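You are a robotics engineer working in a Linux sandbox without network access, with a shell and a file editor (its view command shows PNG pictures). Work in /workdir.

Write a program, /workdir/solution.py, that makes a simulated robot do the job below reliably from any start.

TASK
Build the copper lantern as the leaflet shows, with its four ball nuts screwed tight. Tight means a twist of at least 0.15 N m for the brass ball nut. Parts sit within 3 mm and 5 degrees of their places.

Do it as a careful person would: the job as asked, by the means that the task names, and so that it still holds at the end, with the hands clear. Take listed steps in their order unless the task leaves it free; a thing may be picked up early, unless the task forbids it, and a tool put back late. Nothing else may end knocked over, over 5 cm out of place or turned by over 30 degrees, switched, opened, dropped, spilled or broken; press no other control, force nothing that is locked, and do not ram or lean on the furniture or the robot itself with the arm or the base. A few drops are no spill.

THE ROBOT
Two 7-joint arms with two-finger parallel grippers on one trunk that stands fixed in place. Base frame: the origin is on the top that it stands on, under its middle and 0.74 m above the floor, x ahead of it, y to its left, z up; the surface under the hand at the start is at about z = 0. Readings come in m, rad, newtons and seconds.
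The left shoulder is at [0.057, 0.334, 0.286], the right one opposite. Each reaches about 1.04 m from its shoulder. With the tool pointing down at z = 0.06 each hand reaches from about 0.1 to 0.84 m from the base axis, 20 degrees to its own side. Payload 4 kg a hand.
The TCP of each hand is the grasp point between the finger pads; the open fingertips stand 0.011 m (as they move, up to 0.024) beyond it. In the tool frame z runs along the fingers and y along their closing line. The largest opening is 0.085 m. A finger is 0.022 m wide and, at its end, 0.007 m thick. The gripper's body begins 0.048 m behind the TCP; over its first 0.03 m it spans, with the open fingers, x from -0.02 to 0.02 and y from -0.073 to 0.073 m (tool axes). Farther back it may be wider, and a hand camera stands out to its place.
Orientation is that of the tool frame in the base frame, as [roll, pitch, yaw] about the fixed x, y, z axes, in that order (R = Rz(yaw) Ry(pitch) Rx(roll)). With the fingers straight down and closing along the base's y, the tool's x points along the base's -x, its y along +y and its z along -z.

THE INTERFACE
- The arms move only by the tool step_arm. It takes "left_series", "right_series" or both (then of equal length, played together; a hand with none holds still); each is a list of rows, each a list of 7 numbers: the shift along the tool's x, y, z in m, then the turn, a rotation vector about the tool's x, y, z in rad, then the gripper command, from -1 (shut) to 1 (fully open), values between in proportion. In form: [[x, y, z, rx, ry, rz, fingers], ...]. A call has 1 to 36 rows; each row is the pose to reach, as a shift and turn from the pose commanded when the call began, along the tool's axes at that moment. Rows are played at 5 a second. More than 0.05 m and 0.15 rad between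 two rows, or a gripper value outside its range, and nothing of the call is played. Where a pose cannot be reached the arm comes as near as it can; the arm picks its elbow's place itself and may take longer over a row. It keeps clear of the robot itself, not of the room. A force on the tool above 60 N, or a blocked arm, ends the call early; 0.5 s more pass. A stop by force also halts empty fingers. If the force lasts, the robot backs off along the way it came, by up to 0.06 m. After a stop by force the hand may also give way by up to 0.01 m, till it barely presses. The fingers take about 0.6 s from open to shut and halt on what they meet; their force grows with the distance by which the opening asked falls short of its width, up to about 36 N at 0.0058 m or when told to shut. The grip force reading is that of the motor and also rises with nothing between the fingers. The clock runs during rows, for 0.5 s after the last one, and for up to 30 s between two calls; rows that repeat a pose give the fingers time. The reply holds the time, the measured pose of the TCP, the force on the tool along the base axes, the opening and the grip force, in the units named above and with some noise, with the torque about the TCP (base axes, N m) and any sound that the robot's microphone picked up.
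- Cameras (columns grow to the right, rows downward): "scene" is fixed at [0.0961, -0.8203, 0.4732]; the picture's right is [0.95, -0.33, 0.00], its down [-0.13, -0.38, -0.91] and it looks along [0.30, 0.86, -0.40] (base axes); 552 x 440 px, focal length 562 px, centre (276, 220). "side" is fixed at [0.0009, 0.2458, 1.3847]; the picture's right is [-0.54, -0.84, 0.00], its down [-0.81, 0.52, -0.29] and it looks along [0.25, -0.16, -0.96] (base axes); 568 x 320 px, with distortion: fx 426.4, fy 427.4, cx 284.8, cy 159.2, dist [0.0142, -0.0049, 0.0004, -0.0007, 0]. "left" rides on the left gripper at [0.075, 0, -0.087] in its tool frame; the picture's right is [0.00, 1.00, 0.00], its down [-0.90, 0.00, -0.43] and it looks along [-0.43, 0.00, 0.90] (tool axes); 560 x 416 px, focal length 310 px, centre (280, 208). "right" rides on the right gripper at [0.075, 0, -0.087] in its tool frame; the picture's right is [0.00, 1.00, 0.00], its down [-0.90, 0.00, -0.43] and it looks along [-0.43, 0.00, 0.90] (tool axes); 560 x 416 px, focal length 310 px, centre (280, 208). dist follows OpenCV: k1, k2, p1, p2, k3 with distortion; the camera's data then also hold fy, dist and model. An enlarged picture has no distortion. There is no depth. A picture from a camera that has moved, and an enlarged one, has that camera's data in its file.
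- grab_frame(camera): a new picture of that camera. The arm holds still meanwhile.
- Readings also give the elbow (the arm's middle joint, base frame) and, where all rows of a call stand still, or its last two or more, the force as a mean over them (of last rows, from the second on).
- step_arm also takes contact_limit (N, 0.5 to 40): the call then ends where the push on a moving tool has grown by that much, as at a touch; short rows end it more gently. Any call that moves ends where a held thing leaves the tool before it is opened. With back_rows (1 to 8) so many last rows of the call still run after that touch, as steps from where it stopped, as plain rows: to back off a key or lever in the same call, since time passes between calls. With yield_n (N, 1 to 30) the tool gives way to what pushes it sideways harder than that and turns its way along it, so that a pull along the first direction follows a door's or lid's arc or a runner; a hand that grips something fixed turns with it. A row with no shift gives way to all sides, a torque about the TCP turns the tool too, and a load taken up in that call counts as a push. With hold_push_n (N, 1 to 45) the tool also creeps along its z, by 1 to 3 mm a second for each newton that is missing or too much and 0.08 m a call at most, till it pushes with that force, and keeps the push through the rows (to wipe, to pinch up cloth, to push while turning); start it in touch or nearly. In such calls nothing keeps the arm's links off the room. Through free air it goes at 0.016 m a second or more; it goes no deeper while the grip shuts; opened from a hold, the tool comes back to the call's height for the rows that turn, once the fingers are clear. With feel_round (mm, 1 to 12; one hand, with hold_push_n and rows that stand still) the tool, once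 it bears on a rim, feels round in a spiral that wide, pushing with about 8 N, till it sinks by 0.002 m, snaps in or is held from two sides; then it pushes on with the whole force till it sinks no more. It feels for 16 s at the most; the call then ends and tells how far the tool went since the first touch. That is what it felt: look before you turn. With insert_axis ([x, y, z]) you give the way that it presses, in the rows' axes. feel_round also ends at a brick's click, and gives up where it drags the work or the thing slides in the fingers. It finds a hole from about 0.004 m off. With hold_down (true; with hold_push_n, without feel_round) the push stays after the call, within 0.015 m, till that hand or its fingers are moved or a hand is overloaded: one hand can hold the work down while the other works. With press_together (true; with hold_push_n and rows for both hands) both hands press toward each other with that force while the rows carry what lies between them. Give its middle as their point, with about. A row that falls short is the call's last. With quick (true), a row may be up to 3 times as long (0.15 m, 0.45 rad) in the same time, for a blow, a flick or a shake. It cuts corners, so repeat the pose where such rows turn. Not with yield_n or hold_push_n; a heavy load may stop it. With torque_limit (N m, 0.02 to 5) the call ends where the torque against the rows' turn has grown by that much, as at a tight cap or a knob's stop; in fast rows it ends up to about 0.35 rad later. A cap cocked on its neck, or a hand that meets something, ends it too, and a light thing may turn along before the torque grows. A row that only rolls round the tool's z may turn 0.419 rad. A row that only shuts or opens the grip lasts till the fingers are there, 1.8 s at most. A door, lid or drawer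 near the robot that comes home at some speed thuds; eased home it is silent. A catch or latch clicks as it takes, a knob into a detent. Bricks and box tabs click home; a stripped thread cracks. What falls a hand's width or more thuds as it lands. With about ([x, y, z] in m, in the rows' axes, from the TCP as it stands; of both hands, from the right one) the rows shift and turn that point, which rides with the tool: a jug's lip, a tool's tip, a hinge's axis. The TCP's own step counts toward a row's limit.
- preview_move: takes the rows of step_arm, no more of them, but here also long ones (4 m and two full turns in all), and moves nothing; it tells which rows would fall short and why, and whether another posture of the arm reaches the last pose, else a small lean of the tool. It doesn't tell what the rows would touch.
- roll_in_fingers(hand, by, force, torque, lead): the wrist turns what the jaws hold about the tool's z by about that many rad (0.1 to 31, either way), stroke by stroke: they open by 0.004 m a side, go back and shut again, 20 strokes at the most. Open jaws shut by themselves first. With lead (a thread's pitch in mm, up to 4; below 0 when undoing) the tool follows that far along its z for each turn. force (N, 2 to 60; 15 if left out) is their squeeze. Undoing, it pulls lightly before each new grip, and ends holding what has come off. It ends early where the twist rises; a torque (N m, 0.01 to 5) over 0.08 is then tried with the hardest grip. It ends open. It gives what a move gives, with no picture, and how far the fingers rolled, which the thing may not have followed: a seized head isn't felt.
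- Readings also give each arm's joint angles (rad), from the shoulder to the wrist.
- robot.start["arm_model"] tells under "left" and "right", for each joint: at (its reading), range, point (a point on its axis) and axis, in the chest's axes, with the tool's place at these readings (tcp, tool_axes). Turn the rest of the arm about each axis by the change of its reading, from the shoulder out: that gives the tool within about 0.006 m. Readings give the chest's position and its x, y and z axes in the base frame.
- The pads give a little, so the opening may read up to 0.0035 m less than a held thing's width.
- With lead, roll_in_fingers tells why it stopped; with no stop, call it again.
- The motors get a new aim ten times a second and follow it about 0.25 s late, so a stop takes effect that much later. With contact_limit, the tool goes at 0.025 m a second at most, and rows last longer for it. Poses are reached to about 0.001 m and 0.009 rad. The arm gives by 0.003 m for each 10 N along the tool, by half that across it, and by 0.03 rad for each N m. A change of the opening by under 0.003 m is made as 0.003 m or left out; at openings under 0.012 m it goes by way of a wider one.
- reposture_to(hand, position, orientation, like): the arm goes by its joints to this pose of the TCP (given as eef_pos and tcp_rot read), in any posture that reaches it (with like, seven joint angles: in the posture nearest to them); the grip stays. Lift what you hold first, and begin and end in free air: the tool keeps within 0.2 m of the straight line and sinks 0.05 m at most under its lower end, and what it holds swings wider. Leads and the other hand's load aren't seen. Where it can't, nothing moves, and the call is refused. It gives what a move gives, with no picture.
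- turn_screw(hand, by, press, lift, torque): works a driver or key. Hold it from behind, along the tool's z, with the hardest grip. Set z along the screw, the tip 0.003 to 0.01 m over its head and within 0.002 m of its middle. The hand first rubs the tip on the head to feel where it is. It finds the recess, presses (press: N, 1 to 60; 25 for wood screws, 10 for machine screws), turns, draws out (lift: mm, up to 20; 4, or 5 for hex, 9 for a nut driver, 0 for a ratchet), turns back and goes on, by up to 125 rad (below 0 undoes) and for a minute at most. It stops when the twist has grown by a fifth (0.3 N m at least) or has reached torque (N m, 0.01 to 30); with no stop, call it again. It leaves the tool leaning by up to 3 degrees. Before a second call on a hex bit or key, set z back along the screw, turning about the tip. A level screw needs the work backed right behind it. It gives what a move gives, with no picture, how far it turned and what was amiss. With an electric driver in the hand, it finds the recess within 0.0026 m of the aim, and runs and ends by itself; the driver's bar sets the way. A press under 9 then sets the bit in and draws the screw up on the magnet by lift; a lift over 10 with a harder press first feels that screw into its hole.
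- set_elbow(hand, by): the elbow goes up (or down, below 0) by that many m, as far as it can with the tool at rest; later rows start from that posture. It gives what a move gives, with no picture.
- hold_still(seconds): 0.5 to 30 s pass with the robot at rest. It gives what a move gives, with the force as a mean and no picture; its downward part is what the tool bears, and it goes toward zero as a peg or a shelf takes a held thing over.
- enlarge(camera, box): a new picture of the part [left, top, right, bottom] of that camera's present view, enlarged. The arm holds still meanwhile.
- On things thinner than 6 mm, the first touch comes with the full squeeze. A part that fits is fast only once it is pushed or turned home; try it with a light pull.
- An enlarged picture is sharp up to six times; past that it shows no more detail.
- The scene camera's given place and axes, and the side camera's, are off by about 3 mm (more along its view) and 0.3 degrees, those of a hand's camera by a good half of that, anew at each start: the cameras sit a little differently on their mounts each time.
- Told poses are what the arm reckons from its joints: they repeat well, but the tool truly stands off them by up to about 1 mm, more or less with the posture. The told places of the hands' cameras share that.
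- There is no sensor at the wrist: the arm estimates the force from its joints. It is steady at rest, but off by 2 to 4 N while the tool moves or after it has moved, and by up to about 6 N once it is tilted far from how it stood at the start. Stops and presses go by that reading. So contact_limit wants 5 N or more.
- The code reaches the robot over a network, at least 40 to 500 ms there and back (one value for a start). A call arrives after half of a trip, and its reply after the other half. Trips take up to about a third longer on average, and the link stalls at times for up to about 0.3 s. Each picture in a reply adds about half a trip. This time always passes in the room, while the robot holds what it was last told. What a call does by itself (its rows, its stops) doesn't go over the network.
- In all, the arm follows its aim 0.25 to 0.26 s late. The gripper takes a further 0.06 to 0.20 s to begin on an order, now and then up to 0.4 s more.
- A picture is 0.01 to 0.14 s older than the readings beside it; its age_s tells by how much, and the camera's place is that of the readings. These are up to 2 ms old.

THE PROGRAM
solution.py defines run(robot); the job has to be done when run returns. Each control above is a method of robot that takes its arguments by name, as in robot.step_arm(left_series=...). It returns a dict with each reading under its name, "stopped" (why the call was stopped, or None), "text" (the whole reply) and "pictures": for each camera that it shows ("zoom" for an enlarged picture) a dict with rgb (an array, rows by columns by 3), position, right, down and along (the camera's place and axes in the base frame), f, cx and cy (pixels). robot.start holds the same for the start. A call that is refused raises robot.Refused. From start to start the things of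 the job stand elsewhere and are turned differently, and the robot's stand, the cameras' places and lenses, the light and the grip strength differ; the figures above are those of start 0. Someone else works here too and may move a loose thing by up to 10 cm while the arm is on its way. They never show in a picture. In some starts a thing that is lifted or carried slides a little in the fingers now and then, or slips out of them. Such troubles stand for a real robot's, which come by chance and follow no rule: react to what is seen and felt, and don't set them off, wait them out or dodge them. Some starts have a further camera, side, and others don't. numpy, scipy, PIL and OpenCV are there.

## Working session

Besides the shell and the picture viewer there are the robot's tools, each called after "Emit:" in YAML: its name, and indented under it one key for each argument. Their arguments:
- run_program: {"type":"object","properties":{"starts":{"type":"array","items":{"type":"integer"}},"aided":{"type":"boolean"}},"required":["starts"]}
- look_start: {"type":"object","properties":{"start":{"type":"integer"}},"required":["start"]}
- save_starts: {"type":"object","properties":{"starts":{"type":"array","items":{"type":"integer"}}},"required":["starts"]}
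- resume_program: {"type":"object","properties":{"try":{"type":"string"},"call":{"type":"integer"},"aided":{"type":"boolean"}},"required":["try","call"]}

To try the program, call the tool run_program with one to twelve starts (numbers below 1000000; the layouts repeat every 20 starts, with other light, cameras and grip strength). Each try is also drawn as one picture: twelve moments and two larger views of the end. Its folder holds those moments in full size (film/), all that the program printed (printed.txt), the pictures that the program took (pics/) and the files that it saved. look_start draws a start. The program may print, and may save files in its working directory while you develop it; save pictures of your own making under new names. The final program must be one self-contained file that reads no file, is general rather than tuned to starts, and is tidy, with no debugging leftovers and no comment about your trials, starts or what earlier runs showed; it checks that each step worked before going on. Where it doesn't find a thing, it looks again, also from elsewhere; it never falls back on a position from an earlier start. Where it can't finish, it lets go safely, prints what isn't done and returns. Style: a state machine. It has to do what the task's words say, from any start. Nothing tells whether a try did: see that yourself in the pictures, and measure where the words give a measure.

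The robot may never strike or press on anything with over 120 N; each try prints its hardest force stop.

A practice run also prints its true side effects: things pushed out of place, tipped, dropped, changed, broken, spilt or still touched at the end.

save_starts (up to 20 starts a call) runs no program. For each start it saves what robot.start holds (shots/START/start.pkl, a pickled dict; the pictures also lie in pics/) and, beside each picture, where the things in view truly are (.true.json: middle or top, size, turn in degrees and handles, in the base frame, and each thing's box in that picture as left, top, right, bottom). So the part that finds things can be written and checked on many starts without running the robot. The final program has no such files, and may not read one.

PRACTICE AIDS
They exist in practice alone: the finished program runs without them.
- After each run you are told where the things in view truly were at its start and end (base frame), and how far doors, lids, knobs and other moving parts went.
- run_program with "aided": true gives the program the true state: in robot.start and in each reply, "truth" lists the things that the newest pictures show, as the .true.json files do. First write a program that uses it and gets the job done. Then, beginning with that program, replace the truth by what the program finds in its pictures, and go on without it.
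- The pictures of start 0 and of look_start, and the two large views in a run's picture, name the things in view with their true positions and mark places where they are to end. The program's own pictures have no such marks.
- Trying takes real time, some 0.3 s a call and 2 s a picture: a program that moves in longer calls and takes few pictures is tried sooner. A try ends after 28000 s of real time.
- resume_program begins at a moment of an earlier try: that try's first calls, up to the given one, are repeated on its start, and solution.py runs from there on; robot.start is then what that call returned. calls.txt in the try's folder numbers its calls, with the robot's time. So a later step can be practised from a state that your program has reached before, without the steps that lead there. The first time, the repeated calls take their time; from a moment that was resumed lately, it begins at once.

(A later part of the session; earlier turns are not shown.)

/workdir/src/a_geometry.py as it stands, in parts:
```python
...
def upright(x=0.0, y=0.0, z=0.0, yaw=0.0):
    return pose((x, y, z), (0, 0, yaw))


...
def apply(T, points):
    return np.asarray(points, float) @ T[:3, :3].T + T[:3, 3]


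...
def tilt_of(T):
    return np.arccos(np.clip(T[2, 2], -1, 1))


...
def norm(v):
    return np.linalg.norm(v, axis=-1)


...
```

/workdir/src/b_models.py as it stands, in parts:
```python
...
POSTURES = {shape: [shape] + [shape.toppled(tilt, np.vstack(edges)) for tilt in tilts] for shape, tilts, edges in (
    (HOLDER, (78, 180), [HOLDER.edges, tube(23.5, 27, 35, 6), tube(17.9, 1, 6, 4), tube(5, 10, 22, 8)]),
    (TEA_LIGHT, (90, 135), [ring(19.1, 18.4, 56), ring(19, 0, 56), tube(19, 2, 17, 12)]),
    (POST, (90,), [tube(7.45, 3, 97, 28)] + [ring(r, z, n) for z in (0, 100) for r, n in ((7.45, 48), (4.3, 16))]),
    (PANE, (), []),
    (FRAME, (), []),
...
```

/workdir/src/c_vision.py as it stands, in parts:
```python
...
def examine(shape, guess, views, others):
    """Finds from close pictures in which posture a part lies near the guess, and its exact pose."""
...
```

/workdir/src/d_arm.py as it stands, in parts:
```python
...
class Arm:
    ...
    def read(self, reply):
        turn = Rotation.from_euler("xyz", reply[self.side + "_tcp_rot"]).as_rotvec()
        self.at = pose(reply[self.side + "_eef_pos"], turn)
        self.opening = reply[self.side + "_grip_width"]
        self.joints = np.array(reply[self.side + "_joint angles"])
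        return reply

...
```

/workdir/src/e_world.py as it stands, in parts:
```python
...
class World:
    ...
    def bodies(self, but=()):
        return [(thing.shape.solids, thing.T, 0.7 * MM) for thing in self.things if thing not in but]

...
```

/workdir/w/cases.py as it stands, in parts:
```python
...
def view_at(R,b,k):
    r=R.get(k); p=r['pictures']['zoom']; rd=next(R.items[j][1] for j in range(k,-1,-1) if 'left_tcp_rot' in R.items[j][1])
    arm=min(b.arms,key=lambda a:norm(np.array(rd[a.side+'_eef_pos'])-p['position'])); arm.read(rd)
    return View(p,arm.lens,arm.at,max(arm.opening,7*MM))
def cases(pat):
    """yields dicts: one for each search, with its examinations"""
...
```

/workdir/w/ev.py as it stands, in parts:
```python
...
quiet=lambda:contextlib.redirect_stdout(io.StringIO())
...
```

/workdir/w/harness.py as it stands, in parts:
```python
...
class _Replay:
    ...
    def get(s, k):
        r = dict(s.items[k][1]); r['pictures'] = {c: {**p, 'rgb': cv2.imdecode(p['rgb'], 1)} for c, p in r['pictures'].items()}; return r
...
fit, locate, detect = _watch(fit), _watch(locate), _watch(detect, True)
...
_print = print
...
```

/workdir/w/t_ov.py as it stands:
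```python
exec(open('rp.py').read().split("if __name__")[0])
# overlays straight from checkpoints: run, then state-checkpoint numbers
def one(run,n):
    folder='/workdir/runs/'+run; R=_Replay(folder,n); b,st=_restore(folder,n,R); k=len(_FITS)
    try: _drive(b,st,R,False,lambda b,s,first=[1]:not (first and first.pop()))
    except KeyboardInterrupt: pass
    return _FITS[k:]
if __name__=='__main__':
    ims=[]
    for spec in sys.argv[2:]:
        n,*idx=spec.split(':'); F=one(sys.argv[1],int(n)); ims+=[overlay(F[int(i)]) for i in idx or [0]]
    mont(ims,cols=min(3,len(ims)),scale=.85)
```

View /workdir/runs/023_start84/film.png

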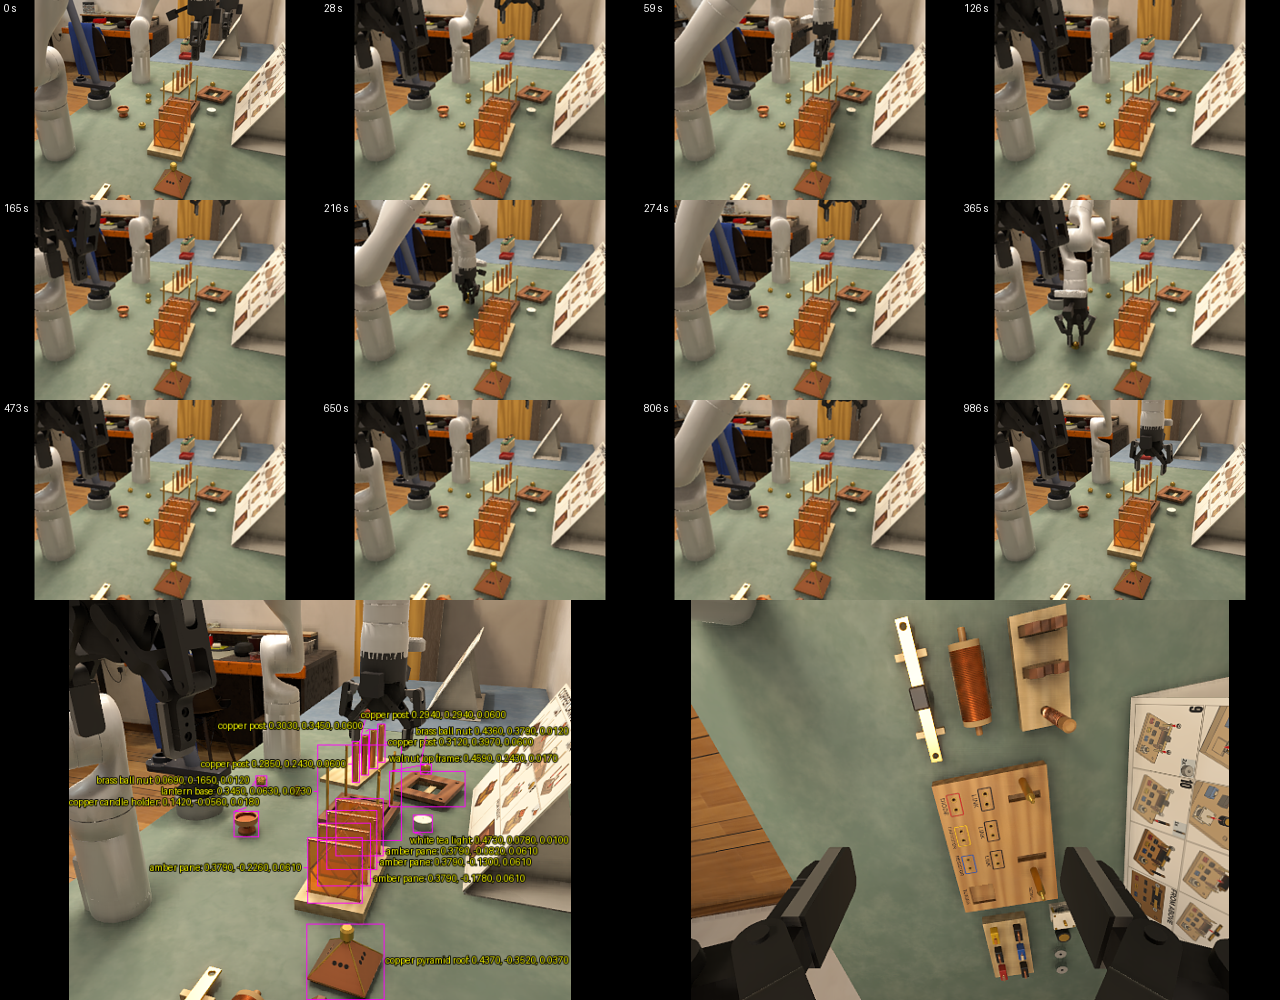

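```bash
cd /workdir; grep -v -E ' (fit|locate) ' runs/023_start84/log.txt | cut -c1-200 | tail -60; cat w/t_right.py w/bed.py w/ev.py
```

```text
#92 t=229 RECOVER
#95 t=235 SURVEY
  examined ball nut [ 304.2  -141.53    0.09] share 0.93/608 [ 304.09 -140.87   11.35] 0.0
#125 t=321 CHOOSE
  #126 preview_move: left hand would fall short: row 5, 6, 7, 8, 9, 10, 11, 12, 13, 14, 15 (row 5: the arm would meet the robot's body; short by 0.009 m and 1.03 rad; another posture of the arm reache
#127 t=321 APPROACH ball nut left cost 7.8 lean 20 staging [ 304.04 -140.86   -0.3 ]
#132 t=345 GRASP
#134 t=347 LIFT
#136 t=351 CARRY
#137 t=355 ALIGN
#141 t=366 INSERT
  touched False at -0.1 mm
#142 t=369 RELEASE
#145 t=376 CHOOSE
#146 t=376 APPROACH ball nut left cost 0.0 lean 0  [ 220. -260.    0.]
#151 t=390 GRASP
#153 t=392 LIFT
#155 t=396 CARRY
  #156 step_arm: heard: thud
>> CARRY: FORCED drop
#157 t=401 RECOVER
#160 t=407 SURVEY
  examined ball nut [254.36 -78.33   0.31] share 0.90/611 [254.29 -77.34  11.98] 0.0
#189 t=493 CHOOSE
#191 t=510 APPROACH ball nut right cost 0.0 lean 0  [254.23 -77.29   0.33]
#196 t=525 GRASP
#199 t=529 LIFT
#201 t=532 CARRY
  #202 step_arm: heard: thud
>> CARRY: FORCED drop
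#203 t=537 RECOVER
#206 t=542 SURVEY
  examined ball nut [397.8  -31.37   0.01] share 0.89/557 [397.57 -30.6   11.12] 135.0
#235 t=628 CHOOSE
>> CHOOSE: neither arm can move the ball nut
#235 t=628 RECOVER
#235 t=628 SURVEY
  examined ball nut [397.98 -30.8   -0.14] share 0.90/554 [397.58 -30.67  10.21] 135.0
#266 t=735 CHOOSE
  #267 preview_move: left hand would fall short: row 14, 15, 16, 17, 18, 19, 20, 21, 22 (row 14: the arm would meet the robot's body; short by 0.016 m and 1.85 rad; another posture of the arm reaches 
#268 t=735 TAKE_UP
  take left cost 13.7 w 25 leans -8 -37 tilts 135 105 [ 127.76 -215.32   16.05]
  #270 set_elbow: left hand out of reach, approached as far as the arm can: row 1
  #273 step_arm: stopped in row 3 (left hand): the force on the tool changed by as much as was asked
>> TAKE_UP: the hand met something on its way down
#273 t=761 RECOVER
#274 t=764 SURVEY
  examined ball nut [397.62 -28.81  -0.12] share 0.82/558 [397.62 -30.77  10.88] 135.0
#307 t=862 CHOOSE
#308 t=862 TAKE_UP
  take left cost 20.5 w 27 leans -0 -0 tilts 135 135 [ 174.55 -153.79   19.15]
  #310 set_elbow: left hand out of reach, approached as far as the arm can: row 1
  #312 step_arm: stopped in row 36 (left hand): the force on the tool changed by as much as was asked
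>> TAKE_UP: the hand met something on its way down
#312 t=893 RECOVER
#313 t=896 SURVEY
  examined ball nut [399.26 -29.81   0.34] share 0.81/557 [397.73 -30.54  10.79] 136.0
#343 t=986 CHOOSE
TOO LONG
PEAK 350 MB
exec(open('bed.py').read())
last=None
for name,b,V,shape,lost,tr in beds(sys.argv[1:]):
    W=b.world; W.blocked=[]
    for t in lost:
        if t['tilt']<30 or t['centre'][2]>.03 and shape is not ROOF or shape is POST and t['tilt']!=90: continue
        if name[2]=='#' and last==(name[:2],t['tilt']): continue
        last=(name[:2],t['tilt']); o=[]; t0=time.time()
        P=POSTURES[shape][-1] if shape in (POST,ROOF) else min(POSTURES[shape][1:],key=lambda p:abs(np.degrees(tilt_of(p.part))-t['tilt']))
        with quiet(): ms=detect(P,V,np.r_[t['centre'][:2],max(0,t['centre'][2]-.0074) if shape is POST else 0]+np.mgrid[-.006:.007:.003,-.006:.007:.003,0:1].reshape(3,-1).T,W.bodies())
        if not ms: continue
        th=Thing(shape,ms[0].T@P.part); th.askew=True; W.things.append(th); W.map_room(V)
        for a in b.arms: a.aim=a.parking
        t0=time.time(); pl=Planner(W,b.arms,JOBS[shape]); W.loose=lambda s:[th]; ps=list(pl.best_first()); why='NONE'
        W.things.pop()
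        if ps and ps[0].cost<13: _print('ok',end=' '); continue
        p=ps[0] if ps else None
        _print(name,shape.name.split()[-1],'%.0f'%np.degrees(tilt_of(th.T)),*(['%s c%.0f w%.0f l%.0f,%.0f t%.0f'%(p.arm.side[0],p.cost,p.job.width*1e3,*np.degrees([lean_of(th.T@p.grip),lean_of(p.goal@p.grip),tilt_of(p.goal)]))] if p else [why]),'%.0fs'%(time.time()-t0),end=' | ',flush=True)
"""all recorded scenes with a fallen part: yields (name, builder, survey views, shape, lost truths)"""
exec(open('cases.py').read().split("\nif __name__")[0])
exec(open('t_sus.py').read().split("\nif __name__")[0].split('\n',1)[1])
def beds(only=None):
    for run in range(60,72):
        for rnd in range(3):
            if only and not any(o.startswith(str(run)) for o in only): continue
            try: b,V,tr=scene('021_start%d'%run,rnd)
            except (IndexError,KeyboardInterrupt): continue
            W=b.world
            for shape in [[POST,TEA_LIGHT,NUT],[FRAME,HOLDER,POST,NUT],[ROOF,NUT,POST]][rnd]:
                lost=[t for t in tr if t['name'].endswith(NAMES[shape]) and all(norm(np.array(t['centre'][:2])-o.T[:2,3])>.006 for o in W.all_of(shape))]
                if lost: yield '%d.%d'%(run,rnd),b,V,shape,lost,tr
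    for run in range(72,84):
        if only and not any(o.startswith(str(run)) for o in only): continue
        cnt={}
        for c in cases('022_start%d'%run):
            key=str([np.round(t['centre'],2) for t in c['lost']]); cnt[key]=cnt.get(key,0)+1
            if c['lost'] and cnt[key]<=3:
                b=c['b']; b.world.mistaken=[]; b.world.first_room=b.world.first_room[...,:1].astype(float)
                yield '%d#%d'%(run,c['n']),b,[view_at(c['R'],b,k) for k in c['ks']],c['shape'],c['lost'],None
exec(open('t_ov.py').read().split("\nif __name__")[0])
import io,contextlib
NAMES={HOLDER:'holder',TEA_LIGHT:'light',POST:'post',PANE:'pane',FRAME:'frame',NUT:'nut',ROOF:'roof',BASE:'base'}
quiet=lambda:contextlib.redirect_stdout(io.StringIO())
class Run:
    def __init__(s,run):
        s.run=run; s.folder='/workdir/runs/'+run; s.R=_Replay(s.folder,0); _ROBOT[0]=s.R; s.err=None
        s.cks=[(int(os.path.basename(f)[:4]),os.path.basename(f)[5:-4],f) for f in sorted(glob.glob(s.folder+'/ck/*.pkl'),key=lambda f:(os.path.basename(f)[:4],os.path.getmtime(f)))]
        if run[:3]=='012':
            f='/workdir/w/cal_%s.pkl'%run
            if not os.path.exists(f):
                b=Builder(s.R); b.world.find_parts=b.world.map_room=lambda v:None
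                with quiet(): b.survey()
                pickle.dump(([a.lens.error for a in b.arms],b.world.base.T),open(f,'wb')); del _FITS[:]
            s.err,T=pickle.load(open(f,'rb')); old=_load([f for n,st,f in s.cks if st=='CHOOSE'][0],s.R)[0].world.base.T; s.shift=(T-old)[:3,3]
    def load(s,n,f):
        s.R.n=n; _ROBOT[0]=s.R; b,st=_load(f,s.R); del _FITS[:]
        if s.err is not None:
            for a,e in zip(b.arms,s.err): a.lens.error=e
            for t in b.world.things: t.T=shifted(t.T,s.shift)
        return b
    def truth(s,k,shape,near):
        ts=[t for t in s.R.items[k][1].get('truth') or [] if t['name'].endswith(NAMES[shape])]
        return min(ts,key=lambda t:norm(np.array(t['centre'])-near),default=None)
    def holds(s):
        """(call, builder at ALIGN with held from a fresh grasp estimate)"""
        for i,(n,st,f) in enumerate(s.cks):
            if st=='GRASP' and [c[1] for c in s.cks[i+1:i+3]]==['CARRY','ALIGN']:
                b=s.load(n,f)
                if b.plan.thing.T[2,3]>.013: continue
                with quiet():
                    try: b.sight_part(.004,.04)
                    except Trouble: continue
                share=_FITS[0][4].share
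                b.plan.arm.read(s.R.items[s.cks[i+1][0]][1]); held=b.grip_held()
                b=s.load(*s.cks[i+2][::2]); b.held=held; yield s.cks[i+2][0],b,share
    def reading(s,k):
        return next(s.R.items[j][1] for j in range(k,-1,-1) if 'left_tcp_rot' in s.R.items[j][1])
LAYOUTS=['012_start%d'%s for s in range(8)]+['013_start%d'%s for s in range(8,20)]
def surveyed(run):
    """builder after calibration + the survey views"""
    R=_Replay('/workdir/runs/'+run,0); _ROBOT[0]=R; b=Builder(R); V=[]
    b.world.find_parts=V.extend; b.world.map_room=lambda v:None
    with quiet(): b.survey()
    del b.world.find_parts,b.world.map_room,_FITS[:]
    seen={}
    for k in sorted(R.items)[:45]:
        for t in R.items[k][1].get('truth') or []: seen[t['name'],tuple(np.round(t['centre'],2))]=t
    return b,V,list(seen.values())
```

```bash
cd /workdir/w; for r in 86 88 90 91 92 93; do echo == $r; grep -E 'TEST|examined|take |>>|END|TOO|preview' ../runs/023_start$r/log.txt | cut -c1-150 | awk '!s[$0]++' | head -32; done
```

```text
== 86
TEST ball nut /workdir/runs/023_start86
>> CARRY: FORCED drop
  examined ball nut [299.38 -35.4   26.08] share 0.90/600 [299.38 -35.14  38.27] 0.0
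  examined ball nut [299.5   34.66   0.47] share 0.90/608 [299.53  34.68  12.37] 0.0
  examined ball nut [304.38  -1.25  -0.16] share 0.82/531 [303.79  -1.58  10.6 ] 135.0
  take left cost 14.5 w 25 leans -0 -0 tilts 135 135 [416.73 -72.5   19.12]
  examined ball nut [417.49 -82.04   0.02] share 0.86/552 [417.72 -82.14  11.03] 134.0
  take left cost 5.9 w 25 leans -7 21 tilts 134 105 [491.01 281.1   16.08]
  examined ball nut [498.28 281.54   0.03] share 0.78/575 [498.96 280.76  12.92] 90.0
  take left cost 2.3 w 25 leans -15 60 tilts 90 15 [458.8  -97.8    1.87]
>> SURVEY: it found no way there; nothing moved
  examined ball nut [458.06 -97.77   0.15] share 0.89/609 [457.9  -97.51  12.79] 1.0
>> CARRY: right arm: stopped in row 5 (right hand): the held thing left the tool; the commanded pose is now the measured one
  examined ball nut [426.07 -90.04   0.63] share 0.85/609 [426.66 -89.89  12.05] 0.0
TOO LONG
== 88
TEST ball nut /workdir/runs/023_start88
>> CARRY: FORCED drop
  examined ball nut [314.2   32.95   0.02] share 0.88/610 [314.1   33.43  11.7 ] 0.0
  examined ball nut [ 112.   -301.02   -0.06] share 0.89/542 [ 110.62 -299.91    9.29] 134.0
>> CHOOSE: neither arm can move the ball nut
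  examined ball nut [ 112.03 -300.31   -0.09] share 0.69/539 [ 110.8  -299.87    9.86] 136.0
  examined ball nut [ 111.68 -300.41   -0.03] share 0.89/543 [ 111.11 -299.77   10.42] 134.0
  examined ball nut [ 112.28 -299.8    -0.15] share 0.81/543 [ 111.07 -299.87   10.91] 134.0
TOO LONG
== 90
TEST post /workdir/runs/023_start90
>> CARRY: FORCED drop
  examined post [421.81 208.31  11.42] share 0.20/633 [428.19 206.14  60.84] 9.0
  examined post [263.24  83.4   -0.05] share 0.21/700 [261.95  77.33  47.17] 2.0
  examined post [221.44   1.38  25.12] share 0.53/210 [219.93  20.    17.98] 76.0
  examined post [ 189.69 -157.01   18.9 ] share 0.19/549 [ 197.14 -160.38   68.71] 9.0
>> CHOOSE: no post was found
  examined post [338.88  -7.47  24.52] share 0.25/611 [337.46 -13.82  69.75] 3.0
  examined post [282.93  82.34  -0.02] share 0.19/652 [292.74  77.91  47.64] 11.0
  examined post [260.69  56.78  -0.05] share 0.20/491 [267.    43.35  47.56] 10.0
  examined post [420.36 237.52  11.66] share 0.19/703 [427.71 228.05  63.26] 8.0
  examined post [274.85  67.2   -0.  ] share 0.63/529 [276.5   42.71  31.69] 87.0
  take left cost 13.4 w 15 leans -0 -0 tilts 87 87 [450.97 410.48   7.39]
  examined post [499.29 417.87  -0.06] share 0.62/598 [498.89 419.28   6.12] 90.0
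  take left cost 11.7 w 15 leans 0 0 tilts 90 90 [293.18 422.46   8.06]
  examined post [344.31 433.79  -0.03] share 0.87/599 [340.27 440.32   6.96] 90.0
  take left cost 4.5 w 15 leans -38 53 tilts 90 0 [560. 300.   0.]
TOO LONG
== 91
TEST roof /workdir/runs/023_start91
>> CARRY: FORCED drop
  examined roof [ 373.65 -223.48    0.12] share 0.92/1012 [ 373.34 -223.54   37.38] 0.0
  examined roof [ 330.64 -193.69    0.01] share 0.93/1025 [ 330.52 -193.44   37.71] 0.0
  examined roof [ 203.28 -239.84   -0.12] share 0.69/710 [ 203.24 -239.67   22.92] 116.0
  take left cost 10.2 w 18 leans 7 -3 tilts 116 105 [507.5  379.6   39.91]
  examined roof [514.77 413.55   0.42] share 0.70/716 [514.41 415.06  22.24] 116.0
  #231 preview_move: left hand would fall short: row 15, 16, 17, 18, 19, 20, 21 (row 15: the arm would meet the robot's body; short by 0.067 m and 2.4
  #232 preview_move: left hand would fall short: row 16, 17, 18, 19, 20, 21 (row 16: joint 6, 7 at its end (1 is at the shoulder); short by 0.028 m an
  #233 preview_move: left hand would fall short: row 14, 15, 16, 17, 18, 19, 20 (row 14: the arm would meet the robot's body; short by 0.051 m and 2.2
  #234 preview_move: left hand would fall short: row 14, 15, 16, 17, 18, 19, 20 (row 14: the arm would meet the robot's body; short by 0.069 m and 2.3
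  #235 preview_move: left hand would fall short: row 14, 15, 16, 17, 18, 19, 20 (row 14: the arm would meet the robot's body; short by 0.049 m and 2.2
  #236 preview_move: left hand would fall short: row 16, 17, 18, 19, 20, 21 (row 16: joint 6, 7 at its end (1 is at the shoulder); short by 0.031 m an
  #237 preview_move: left hand would fall short: row 14, 15, 16, 17, 18, 19, 20 (row 14: the arm would meet the robot's body; short by 0.067 m and 2.3
  #238 preview_move: left hand would fall short: row 14, 15, 16, 17, 18, 19, 20 (row 14: the arm would meet the robot's body; short by 0.062 m and 2.2
  #239 preview_move: left hand would fall short: row 15, 16, 17, 18, 19, 20, 21 (row 15: the arm would meet the robot's body; short by 0.068 m and 2.4
  #240 preview_move: left hand would fall short: row 14, 15, 16, 17, 18, 19, 20 (row 14: the arm would meet the robot's body; short by 0.046 m and 2.1
  #241 preview_move: left hand would fall short: row 16, 17, 18, 19, 20, 21 (row 16: joint 6, 7 at its end (1 is at the shoulder); short by 0.033 m an
  take left cost 7.0 w 18 leans -15 -5 tilts 116 105 [  64.3  -133.51   39.73]
  examined roof [  96.75 -151.13   -0.01] share 0.61/684 [  97.7  -147.97   22.44] 116.0
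  take left cost 6.0 w 18 leans -15 -5 tilts 116 105 [459.87 426.23  39.75]
  examined roof [495.64 434.34  -0.19] share 0.69/734 [495.18 434.72  22.78] 116.0
  #336 preview_move: left hand would fall short: row 14, 15, 16, 17, 18, 19, 20, 21 (row 14: joint 6, 7 at its end (1 is at the shoulder); short by 0.
  #337 preview_move: left hand would fall short: row 16, 17, 18, 19, 20, 21, 22 (row 16: joint 6, 7 at its end (1 is at the shoulder); short by 0.034 
  #338 preview_move: left hand would fall short: row 14, 15, 16, 17, 18, 19, 20, 21 (row 14: joint 6, 7 at its end (1 is at the shoulder); short by 0.
  #339 preview_move: left hand would fall short: row 14, 15, 16, 17, 18, 19, 20, 21 (row 14: joint 6, 7 at its end (1 is at the shoulder); short by 0.
  #340 preview_move: left hand would fall short: row 14, 15, 16, 17, 18, 19, 20, 21 (row 14: joint 6, 7 at its end (1 is at the shoulder); short by 0.
  #341 preview_move: left hand would fall short: row 14, 15, 16, 17, 18, 19, 20, 21 (row 14: joint 6, 7 at its end (1 is at the shoulder); short by 0.
  #342 preview_move: left hand would fall short: row 16, 17, 18, 19, 20, 21, 22 (row 16: joint 6, 7 at its end (1 is at the shoulder); short by 0.035 
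  #343 preview_move: left hand would fall short: row 14, 15, 16, 17, 18, 19, 20, 21 (row 14: joint 6, 7 at its end (1 is at the shoulder); short by 0.
  #344 preview_move: left hand would fall short: row 14, 15, 16, 17, 18, 19, 20, 21 (row 14: joint 6, 7 at its end (1 is at the shoulder); short by 0.
  #345 preview_move: left hand would fall short: row 14, 15, 16, 17, 18, 19, 20, 21 (row 14: joint 7 at its end (1 is at the shoulder); short by 0.078
== 92
TEST ball nut /workdir/runs/023_start92
>> CARRY: FORCED drop
  examined ball nut [331.21 118.     9.77] share 0.86/445 [331.   118.42  20.82] 135.0
  take right cost 14.8 w 25 leans -20 -20 tilts 135 135 [181.72 211.94  19.11]
  examined ball nut [179.8  219.67  -0.14] share 0.85/550 [179.84 220.45  10.04] 134.0
  take right cost 6.1 w 25 leans 0 28 tilts 134 105 [ 531.15 -438.06   16.08]
  examined ball nut [ 538.63 -439.48   -0.19] share 0.77/578 [ 539.67 -439.5    11.63] 90.0
  #193 preview_move: right hand would fall short: row 17, 18, 19, 20, 21, 22, 23, 24 (row 17: joint 6, 7 at its end (1 is at the shoulder); short by 0
  #194 preview_move: right hand would fall short: row 17, 18, 19, 20, 21, 22, 23, 24 (row 17: joint 6, 7 at its end (1 is at the shoulder); short by 0
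  #195 preview_move: right hand would fall short: row 17, 18, 19, 20, 21, 22, 23, 24 (row 17: joint 6, 7 at its end (1 is at the shoulder); short by 0
  #196 preview_move: right hand would fall short: row 17, 18, 19, 20, 21, 22, 23 (row 17: joint 6, 7 at its end (1 is at the shoulder); short by 0.066
  #197 preview_move: right hand would fall short: row 17, 18, 19, 20, 21, 22, 23, 24 (row 17: joint 6, 7 at its end (1 is at the shoulder); short by 0
  #198 preview_move: right hand would fall short: row 17, 18, 19, 20, 21, 22, 23, 24 (row 17: joint 6, 7 at its end (1 is at the shoulder); short by 0
  #199 preview_move: right hand would fall short: row 17, 18, 19, 20, 21, 22, 23, 24 (row 17: joint 6, 7 at its end (1 is at the shoulder); short by 0
  #200 preview_move: right hand would fall short: row 16, 17, 18, 19, 20, 21, 22, 23 (row 16: joint 6, 7 at its end (1 is at the shoulder); short by 0
  #201 preview_move: right hand would fall short: row 16, 17, 18, 19, 20, 21, 22, 23 (row 16: joint 6, 7 at its end (1 is at the shoulder); short by 0
  #202 preview_move: right hand would fall short: row 16, 17, 18, 19, 20, 21, 22, 23 (row 16: joint 6, 7 at its end (1 is at the shoulder); short by 0
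  #203 preview_move: right hand would fall short: row 17, 18, 19, 20, 21, 22, 23 (row 17: joint 6, 7 at its end (1 is at the shoulder); short by 0.066
  #204 preview_move: right hand would fall short: row 17, 18, 19, 20, 21, 22, 23, 24 (row 17: joint 6, 7 at its end (1 is at the shoulder); short by 0
  #205 preview_move: right hand would fall short: row 17, 18, 19, 20, 21, 22, 23 (row 17: joint 6, 7 at its end (1 is at the shoulder); short by 0.067
  #206 preview_move: right hand would fall short: row 16, 17, 18, 19, 20, 21, 22, 23 (row 16: joint 6, 7 at its end (1 is at the shoulder); short by 0
  #207 preview_move: right hand would fall short: row 17, 18, 19, 20, 21, 22, 23, 24 (row 17: joint 6, 7 at its end (1 is at the shoulder); short by 0
  #208 preview_move: right hand would fall short: row 16, 17, 18, 19, 20, 21, 22, 23 (row 16: joint 6, 7 at its end (1 is at the shoulder); short by 0
  #209 preview_move: right hand would fall short: row 17, 18, 19, 20, 21, 22, 23, 24 (row 17: joint 6, 7 at its end (1 is at the shoulder); short by 0
  #210 preview_move: right hand would fall short: row 18, 19, 20, 21, 22, 23, 24 (row 18: joint 6, 7 at its end (1 is at the shoulder); short by 0.06 
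  #211 preview_move: right hand would fall short: row 17, 18, 19, 20, 21, 22, 23, 24 (row 17: joint 6, 7 at its end (1 is at the shoulder); short by 0
  #212 preview_move: right hand would fall short: row 17, 18, 19, 20, 21, 22, 23 (row 17: joint 7 at its end (1 is at the shoulder); short by 0.064 m 
  #213 preview_move: right hand would fall short: row 17, 18, 19, 20, 21, 22, 23 (row 17: joint 6, 7 at its end (1 is at the shoulder); short by 0.063
  #214 preview_move: right hand would fall short: row 18, 19, 20, 21, 22, 23, 24 (row 18: joint 6, 7 at its end (1 is at the shoulder); short by 0.056
  #215 preview_move: right hand would fall short: row 17, 18, 19, 20, 21, 22, 23, 24 (row 17: joint 6, 7 at its end (1 is at the shoulder); short by 0
  #216 preview_move: right hand would fall short: row 16, 17, 18, 19, 20, 21, 22, 23 (row 16: joint 6, 7 at its end (1 is at the shoulder); short by 0
  #217 preview_move: right hand would fall short: row 17, 18, 19, 20, 21, 22, 23, 24 (row 17: joint 6, 7 at its end (1 is at the shoulder); short by 0
== 93
TEST tea light /workdir/runs/023_start93
>> GRASP: the tea light is not where it was
>> CARRY: FORCED drop
  examined tea light [251.46 123.64  -0.01] share 0.99/433 [251.48 123.39   9.35] 0.0
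  examined tea light [106.88 -15.41   0.09] share 0.72/422 [103.05 -13.72  18.51] 91.0
  take right cost 16.9 w 28 leans -20 -20 tilts 91 91 [137.03 171.24  19.37]
  examined tea light [105.44 -12.31  -0.58] share 0.76/437 [104.19 -14.17  18.28] 90.0
  take right cost 15.6 w 28 leans -20 -20 tilts 90 90 [117.32 151.15  19.12]
  examined tea light [105.11 -15.1   -0.11] share 0.79/435 [104.09 -15.07  17.8 ] 91.0
  take right cost 17.7 w 28 leans -20 -20 tilts 91 91 [117.32 151.15  19.26]
  examined tea light [105.65 -14.51  -0.21] share 0.75/445 [104.2  -16.1   17.79] 91.0
  #335 preview_move: left hand would fall short: row 5, 6, 7, 8, 9, 10, 11, 12, 13, 14, 15, 16 (row 5: the arm would meet the robot's body; short by 0
  #336 preview_move: left hand would fall short: row 5, 6, 7, 8, 9, 10, 11, 12, 13, 14, 15, 16 (row 5: the arm would meet the robot's body; short by 0
  #337 preview_move: left hand would fall short: row 5, 6, 7, 8, 9, 10, 11, 12, 13, 14, 15, 16 (row 5: the arm would meet the robot's body; short by 0
  #338 preview_move: left hand would fall short: row 5, 6, 7, 8, 9, 10, 11, 12, 13, 14, 15, 16 (row 5: the arm would meet the robot's body; short by 0
  #339 preview_move: left hand would fall short: row 5, 6, 7, 8, 9, 10, 11, 12, 13, 14, 15, 16 (row 5: the arm would meet the robot's body; short by 0
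  #340 preview_move: left hand would fall short: row 5, 6, 7, 8, 9, 10, 11, 12, 13, 14, 15, 16 (row 5: the arm would meet the robot's body; short by 0
  take right cost 23.0 w 19 leans 20 20 tilts 91 91 [122.75 151.17  19.32]
  examined tea light [121.9  159.25  -0.18] share 0.73/445 [120.88 161.35  16.93] 90.0
TOO LONG
```

```bash
cd /workdir/w; cat t_ex.py cases.py; for r in 85 89 94 95; do echo == $r; grep -E 'TEST|examined|take |>>|END|TOO' ../runs/023_start$r/log.txt | cut -c1-150 | awk '!s[$0]++' | head -32; done
```

```text
exec(open('cases.py').read().split("\nif __name__")[0])
import resource
for pat in sys.argv[1:]:
  cnt={}; o=[]
  for c in cases(pat):
    for e in c['ex']:
        sh=c['shape']; t=min(c['lost'],key=lambda t:norm(np.array(t['centre'][:2])-e['guess'][:2]),default=None)
        true=t is not None and norm(np.array(t['centre'][:2])-e['guess'][:2])<.03
        if not true and float(e['share'][:4])>.85: continue
        cnt[true]=cnt.get(true,0)+1
        if cnt[true]>3 and (true or float(e['share'][:4])<.5): continue
        V=[view_at(c['R'],c['b'],k) for k in e['ks']]; W=c['b'].world; W.mistaken=[]; SV=[view_at(c['R'],c['b'],k) for k in c['ks']]; O=W.bodies()
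        g=upright(*e['guess'])
        if POSTURES[sh][-1].radius>.04:
            with quiet(): ms=detect(POSTURES[sh][-1],SV,e['guess']+np.mgrid[-.003:.004:.003,-.003:.004:.003,0:1].reshape(3,-1).T,O,1)
            if ms: g=ms[0].T
        t0=time.time()
        with quiet(): m=examine(sh,g,V,O)
        o.append(('#%d %.2f/%d t%.0f(%d) e%s'%(e['n'],m.share,m.count,np.degrees(tilt_of(m.T)),t['tilt'],np.round((apply(m.T,sh.middle)-t['centre'])*1e3).astype(int)) if true else 'x%.2f/%d t%.0f'%(m.share,m.count,np.degrees(tilt_of(m.T))))+' %.0fs'%(time.time()-t0))
  if o: _print(pat,sh.name,' | '.join(o),flush=True)
_print(resource.getrusage(0).ru_maxrss//1000,'MB')
exec(open('ev.py').read())
import re
BYNAME={s.name:s for s in NAMES}
def view_at(R,b,k):
    r=R.get(k); p=r['pictures']['zoom']; rd=next(R.items[j][1] for j in range(k,-1,-1) if 'left_tcp_rot' in R.items[j][1])
    arm=min(b.arms,key=lambda a:norm(np.array(rd[a.side+'_eef_pos'])-p['position'])); arm.read(rd)
    return View(p,arm.lens,arm.at,max(arm.opening,7*MM))
def cases(pat):
    """yields dicts: one for each search, with its examinations"""
    for d in sorted(glob.glob('/workdir/runs/'+pat+'*')):
        R=_Replay(d,0); _ROBOT[0]=R; n=0; cur=None; cks=sorted(glob.glob(d+'/ck/*_CHOOSE.pkl'))
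        enl=[k for k in sorted(R.items) if R.items[k][0]=='enlarge']
        for l in open(d+'/log.txt'):
            m=re.match(r'\s*#(\d+)',l)
            if m: n=int(m[1])
            if re.match(r'#\d+ t=\d+ SURVEY',l): cur=dict(run=d[-11:],n=n,R=R,ex=[],ks=[k for k in enl if k>n][:9])
            m=re.match(r'\s+examined (.*) \[(.*)\] share (\S+) \[(.*)\] (\S+)( yaw \S+)?',l)
            if m: cur['shape']=BYNAME[m[1]]; cur['ex'].append(dict(n=n,guess=np.array(m[2].split(),float)*MM,share=m[3],mid=np.array(m[4].split(),float)*MM,ks=[k for k in enl if k<=n][-4:]))
            if re.match(r'#\d+ t=\d+ CHOOSE',l) and cur and cur['ex']:
                b,_=_load([f for f in cks if int(os.path.basename(f)[:4])==n][0],R); W=b.world; W.room=W.room.astype(float); e=cur['ex'][-1]; cur['found']=None
                t=W.things[-1]
                if t.shape is cur['shape'] and norm(apply(t.T,t.shape.middle)-e['mid'])<1e-4: cur['found']=W.things.pop()
                seen={}
                for k in range(cur['n']+1,n+1):
                    for t in R.items[k][1].get('truth') or []:
                        if t['name'].endswith(NAMES[cur['shape']]): seen[tuple(np.round(t['centre'],2))]=t
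                cur['lost']=[t for t in seen.values() if all(norm(np.array(t['centre'][:2])-o.T[:2,3])>.006 for o in W.all_of(cur['shape']))]
                cur['b']=b; yield cur; cur=None
def tile(view,shape,T,others,text,size=230):
    im=draw(view,shape,T,others) if T is not None else view.rgb[...,::-1].copy(); im=cv2.resize(im[:,72:488],(size,size),interpolation=cv2.INTER_AREA); cv2.putText(im,text,(2,12),0,.42,(0,255,255),1); return im
def sheet(ims,cols,out='b.png'):
    while len(ims)%cols: ims.append(ims[0]*0)
    cv2.imwrite(out,np.vstack([np.hstack(ims[i:i+cols]) for i in range(0,len(ims),cols)]))
if __name__=='__main__':
    ims=[]
    for spec in sys.argv[1:]:
        run,*ns=spec.split(':')
        for c in cases(run):
            for e in c['ex']:
                if str(e['n']) in ns or 'x' in ns and float(e['share'][:4])>.55:
                    sh=c['shape']; T=c['found'].T if c['found'] and e is c['ex'][-1] else None
                    big=Shape('x',[POSTURES[sh][-1].edges if len(POSTURES[sh])>1 else sh.edges],[],POSTURES[sh][-1].solids)
                    for k in e['ks'][::2]: ims.append(tile(view_at(c['R'],c['b'],k),big,None if T is None else T@inv(POSTURES[sh][-1].part),[],'%s#%d %s'%(run[-2:],e['n'],e['share']),300))
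    sheet(ims,4)
== 85
TEST post /workdir/runs/023_start85
>> CARRY: FORCED drop
>> APPROACH: the post is not where it was
  examined post [214.6  -12.74  24.94] share 0.86/703 [214.99 -12.24  75.66] 0.0
END fell False held tilt 0.2
== 89
TEST post /workdir/runs/023_start89
>> CARRY: FORCED drop
  examined post [440.71  98.16  -0.2 ] share 0.86/547 [441.36  98.94   6.37] 90.0
  take right cost 14.6 w 15 leans 0 0 tilts 90 90 [ 372.   -425.98    7.4 ]
  examined post [ 420.39 -438.54   -0.02] share 0.89/598 [ 420.51 -438.17    6.85] 90.0
>> CHOOSE: neither arm can move the post
  examined post [509.3  180.2   21.71] share 0.45/319 [498.6  180.86  20.23] 85.0
  examined post [ 443.34 -444.83   -0.14] share 0.55/537 [ 421.02 -439.32    2.22] 96.0
  take right cost 14.6 w 15 leans -0 -0 tilts 96 96 [219.86 210.3   18.14]
  examined post [184.22 241.4    0.13] share 0.86/530 [183.6  242.18   6.38] 90.0
  take left cost 4.1 w 15 leans -30 60 tilts 90 180 [ 200. -280.  100.]
END fell True held tilt 0.3
== 94
TEST post /workdir/runs/023_start94
>> CARRY: FORCED drop
  examined post [225.22 -63.46  -0.14] share 0.87/492 [226.76 -63.46  22.9 ] 109.0
  take left cost 13.4 w 15 leans -0 -0 tilts 109 109 [369.64 203.71  39.34]
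  examined post [402.21 238.66  -0.28] share 0.53/569 [405.48 236.83   6.78] 88.0
  examined post [ 236.41 -297.38   19.07] share 0.57/381 [ 238.75 -295.03   43.96] 95.0
  take right cost 18.8 w 15 leans -20 -20 tilts 95 95 [ 367.5  -391.8    16.47]
>> TAKE_UP: the fingers did not take the post
  examined post [402.16 239.42  -0.03] share 0.85/569 [402.3  239.4    7.17] 90.0
  take left cost 3.3 w 15 leans -30 60 tilts 90 0 [560. 140.   0.]
>> SURVEY: it found no way there; nothing moved
END fell True held tilt 0.1
== 95
TEST post /workdir/runs/023_start95
>> CARRY: FORCED drop
  examined post [ 253.72 -270.9    19.69] share 0.41/489 [ 258.6  -270.33   44.81] 91.0
  examined post [317.42 249.28   9.98] share 0.25/498 [321.8  240.34  15.3 ] 88.0
  examined post [234.9  -74.19  25.52] share 0.32/570 [223.62 -80.83  32.96] 89.0
  examined post [ 301.25 -242.35   19.21] share 0.58/432 [ 301.27 -240.27   42.57] 91.0
  take right cost 19.6 w 15 leans -20 -20 tilts 91 91 [ 411.65 -427.28    8.59]
>> TAKE_UP: the fingers did not take the post
  examined post [297.76 251.94   9.61] share 0.79/559 [297.9  252.07  16.95] 90.0
  take right cost 13.9 w 15 leans 0 0 tilts 90 90 [ 471.26 -428.84    7.4 ]
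  examined post [ 519.74 -438.97   -0.11] share 0.90/598 [ 520.59 -439.79    7.  ] 90.0
  take right cost 6.4 w 15 leans -30 60 tilts 90 180 [500. -20. 100.]
>> SET_UP: right arm: the arm fell short
  examined post [ 520.54 -440.24    0.32] share 0.88/598 [ 520.41 -441.21    6.58] 90.0
  take right cost 6.7 w 15 leans -30 60 tilts 90 180 [500. -20. 100.]
END fell True held tilt 0.2
```

```bash
cd /workdir/w; cat > t_ex2.py <<'E'
exec(open('cases.py').read().split("\nif __name__")[0])
for pat in sys.argv[1:]:
  o=[]; seen={}
  for c in cases(pat):
    for e in c['ex']:
        sh=c['shape']; t=min(c['lost'],key=lambda t:norm(np.array(t['centre'][:2])-e['guess'][:2]),default=None)
        true=t is not None and norm(np.array(t['centre'][:2])-e['guess'][:2])<.06
        old=float(e['share'][:4])
        if old>.84 or not true and old<.4: continue
        key=tuple(np.round(e['guess']/.01)); seen[key]=seen.get(key,0)+1
        if seen[key]>1: continue
        V=[view_at(c['R'],c['b'],k) for k in e['ks']]; W=c['b'].world; W.mistaken=[]; SV=[view_at(c['R'],c['b'],k) for k in c['ks']]; O=W.bodies()
        g=upright(*e['guess'])
        with quiet(): ms=detect(POSTURES[sh][-1],SV,e['guess']+np.mgrid[-.003:.004:.003,-.003:.004:.003,0:1].reshape(3,-1).T,O,1)
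        if ms: g=ms[0].T
        t0=time.time()
        with quiet(): m=examine(sh,g,V,O)
        o.append(('#%d %.2f>%.2f/%d t%.0f(%d) g%s e%s'%(e['n'],old,m.share,m.count,np.degrees(tilt_of(m.T)),t['tilt'],np.round((e['guess']-t['centre'])*1e3).astype(int),np.round((apply(m.T,sh.middle)-t['centre'])*1e3).astype(int)) if true else 'x%.2f>%.2f/%d t%.0f'%(old,m.share,m.count,np.degrees(tilt_of(m.T))))+' %.0fs'%(time.time()-t0))
  if o: _print(pat,sh.name,'\n   '.join(o),flush=True)
E
(timeout 550 python3 t_ex2.py 023_start89 023_start90 > o1.txt 2>&1 &) ; timeout 550 python3 t_ex2.py 023_start94 023_start95; sleep 5; cat o1.txt; cat t_ov.py | head -20
```

```text
023_start94 post #174 0.53>0.81/556 t90(90) g[ 0 -1 -7] e[ 0 -1  0] 3s
   x0.57>0.59/379 t94 3s
023_start95 post x0.41>0.20/510 t6 4s
   #97 0.25>0.26/495 t88(90) g[19 -3 -7] e[ 24 -12  -2] 3s
   x0.58>0.60/419 t90 3s
   #158 0.79>0.79/561 t90(90) g[ 0  0 -7] e[0 0 0] 3s
023_start89 post x0.45>0.45/319 t85 3s
   #187 0.55>0.52/597 t104(90) g[22 -7 -7] e[  2  -2 -12] 3s
exec(open('rp.py').read().split("if __name__")[0])
# overlays straight from checkpoints: run, then state-checkpoint numbers
def one(run,n):
    folder='/workdir/runs/'+run; R=_Replay(folder,n); b,st=_restore(folder,n,R); k=len(_FITS)
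    try: _drive(b,st,R,False,lambda b,s,first=[1]:not (first and first.pop()))
    except KeyboardInterrupt: pass
    return _FITS[k:]
if __name__=='__main__':
    ims=[]
    for spec in sys.argv[2:]:
        n,*idx=spec.split(':'); F=one(sys.argv[1],int(n)); ims+=[overlay(F[int(i)]) for i in idx or [0]]
    mont(ims,cols=min(3,len(ims)),scale=.85)
```

```bash
cd /workdir/w; sleep 20; cat o1.txt; python3 cases.py 023_start95:97 023_start89:187 023_start94:x 023_start90:x 2>&1 | tail -3
```

```text
023_start89 post x0.45>0.45/319 t85 3s
   #187 0.55>0.52/597 t104(90) g[22 -7 -7] e[  2  -2 -12] 3s
023_start90 post #137 0.21>0.60/88 t95(90) g[-12  41 -33] e[ -5  52 -35] 3s
   x0.53>0.16/618 t4 4s
   #196 0.19>0.19/636 t3(90) g[  8  40 -33] e[ 9 44 19] 4s
   #205 0.20>0.20/482 t0(90) g[-14  15 -33] e[-12  11  17] 3s
   #245 0.63>0.86/559 t90(90) g[  0  25 -33] e[1 1 0] 3s
   #296 0.62>0.86/598 t90(90) g[ 0 -2 -7] e[ 0  0 -1] 2s
```

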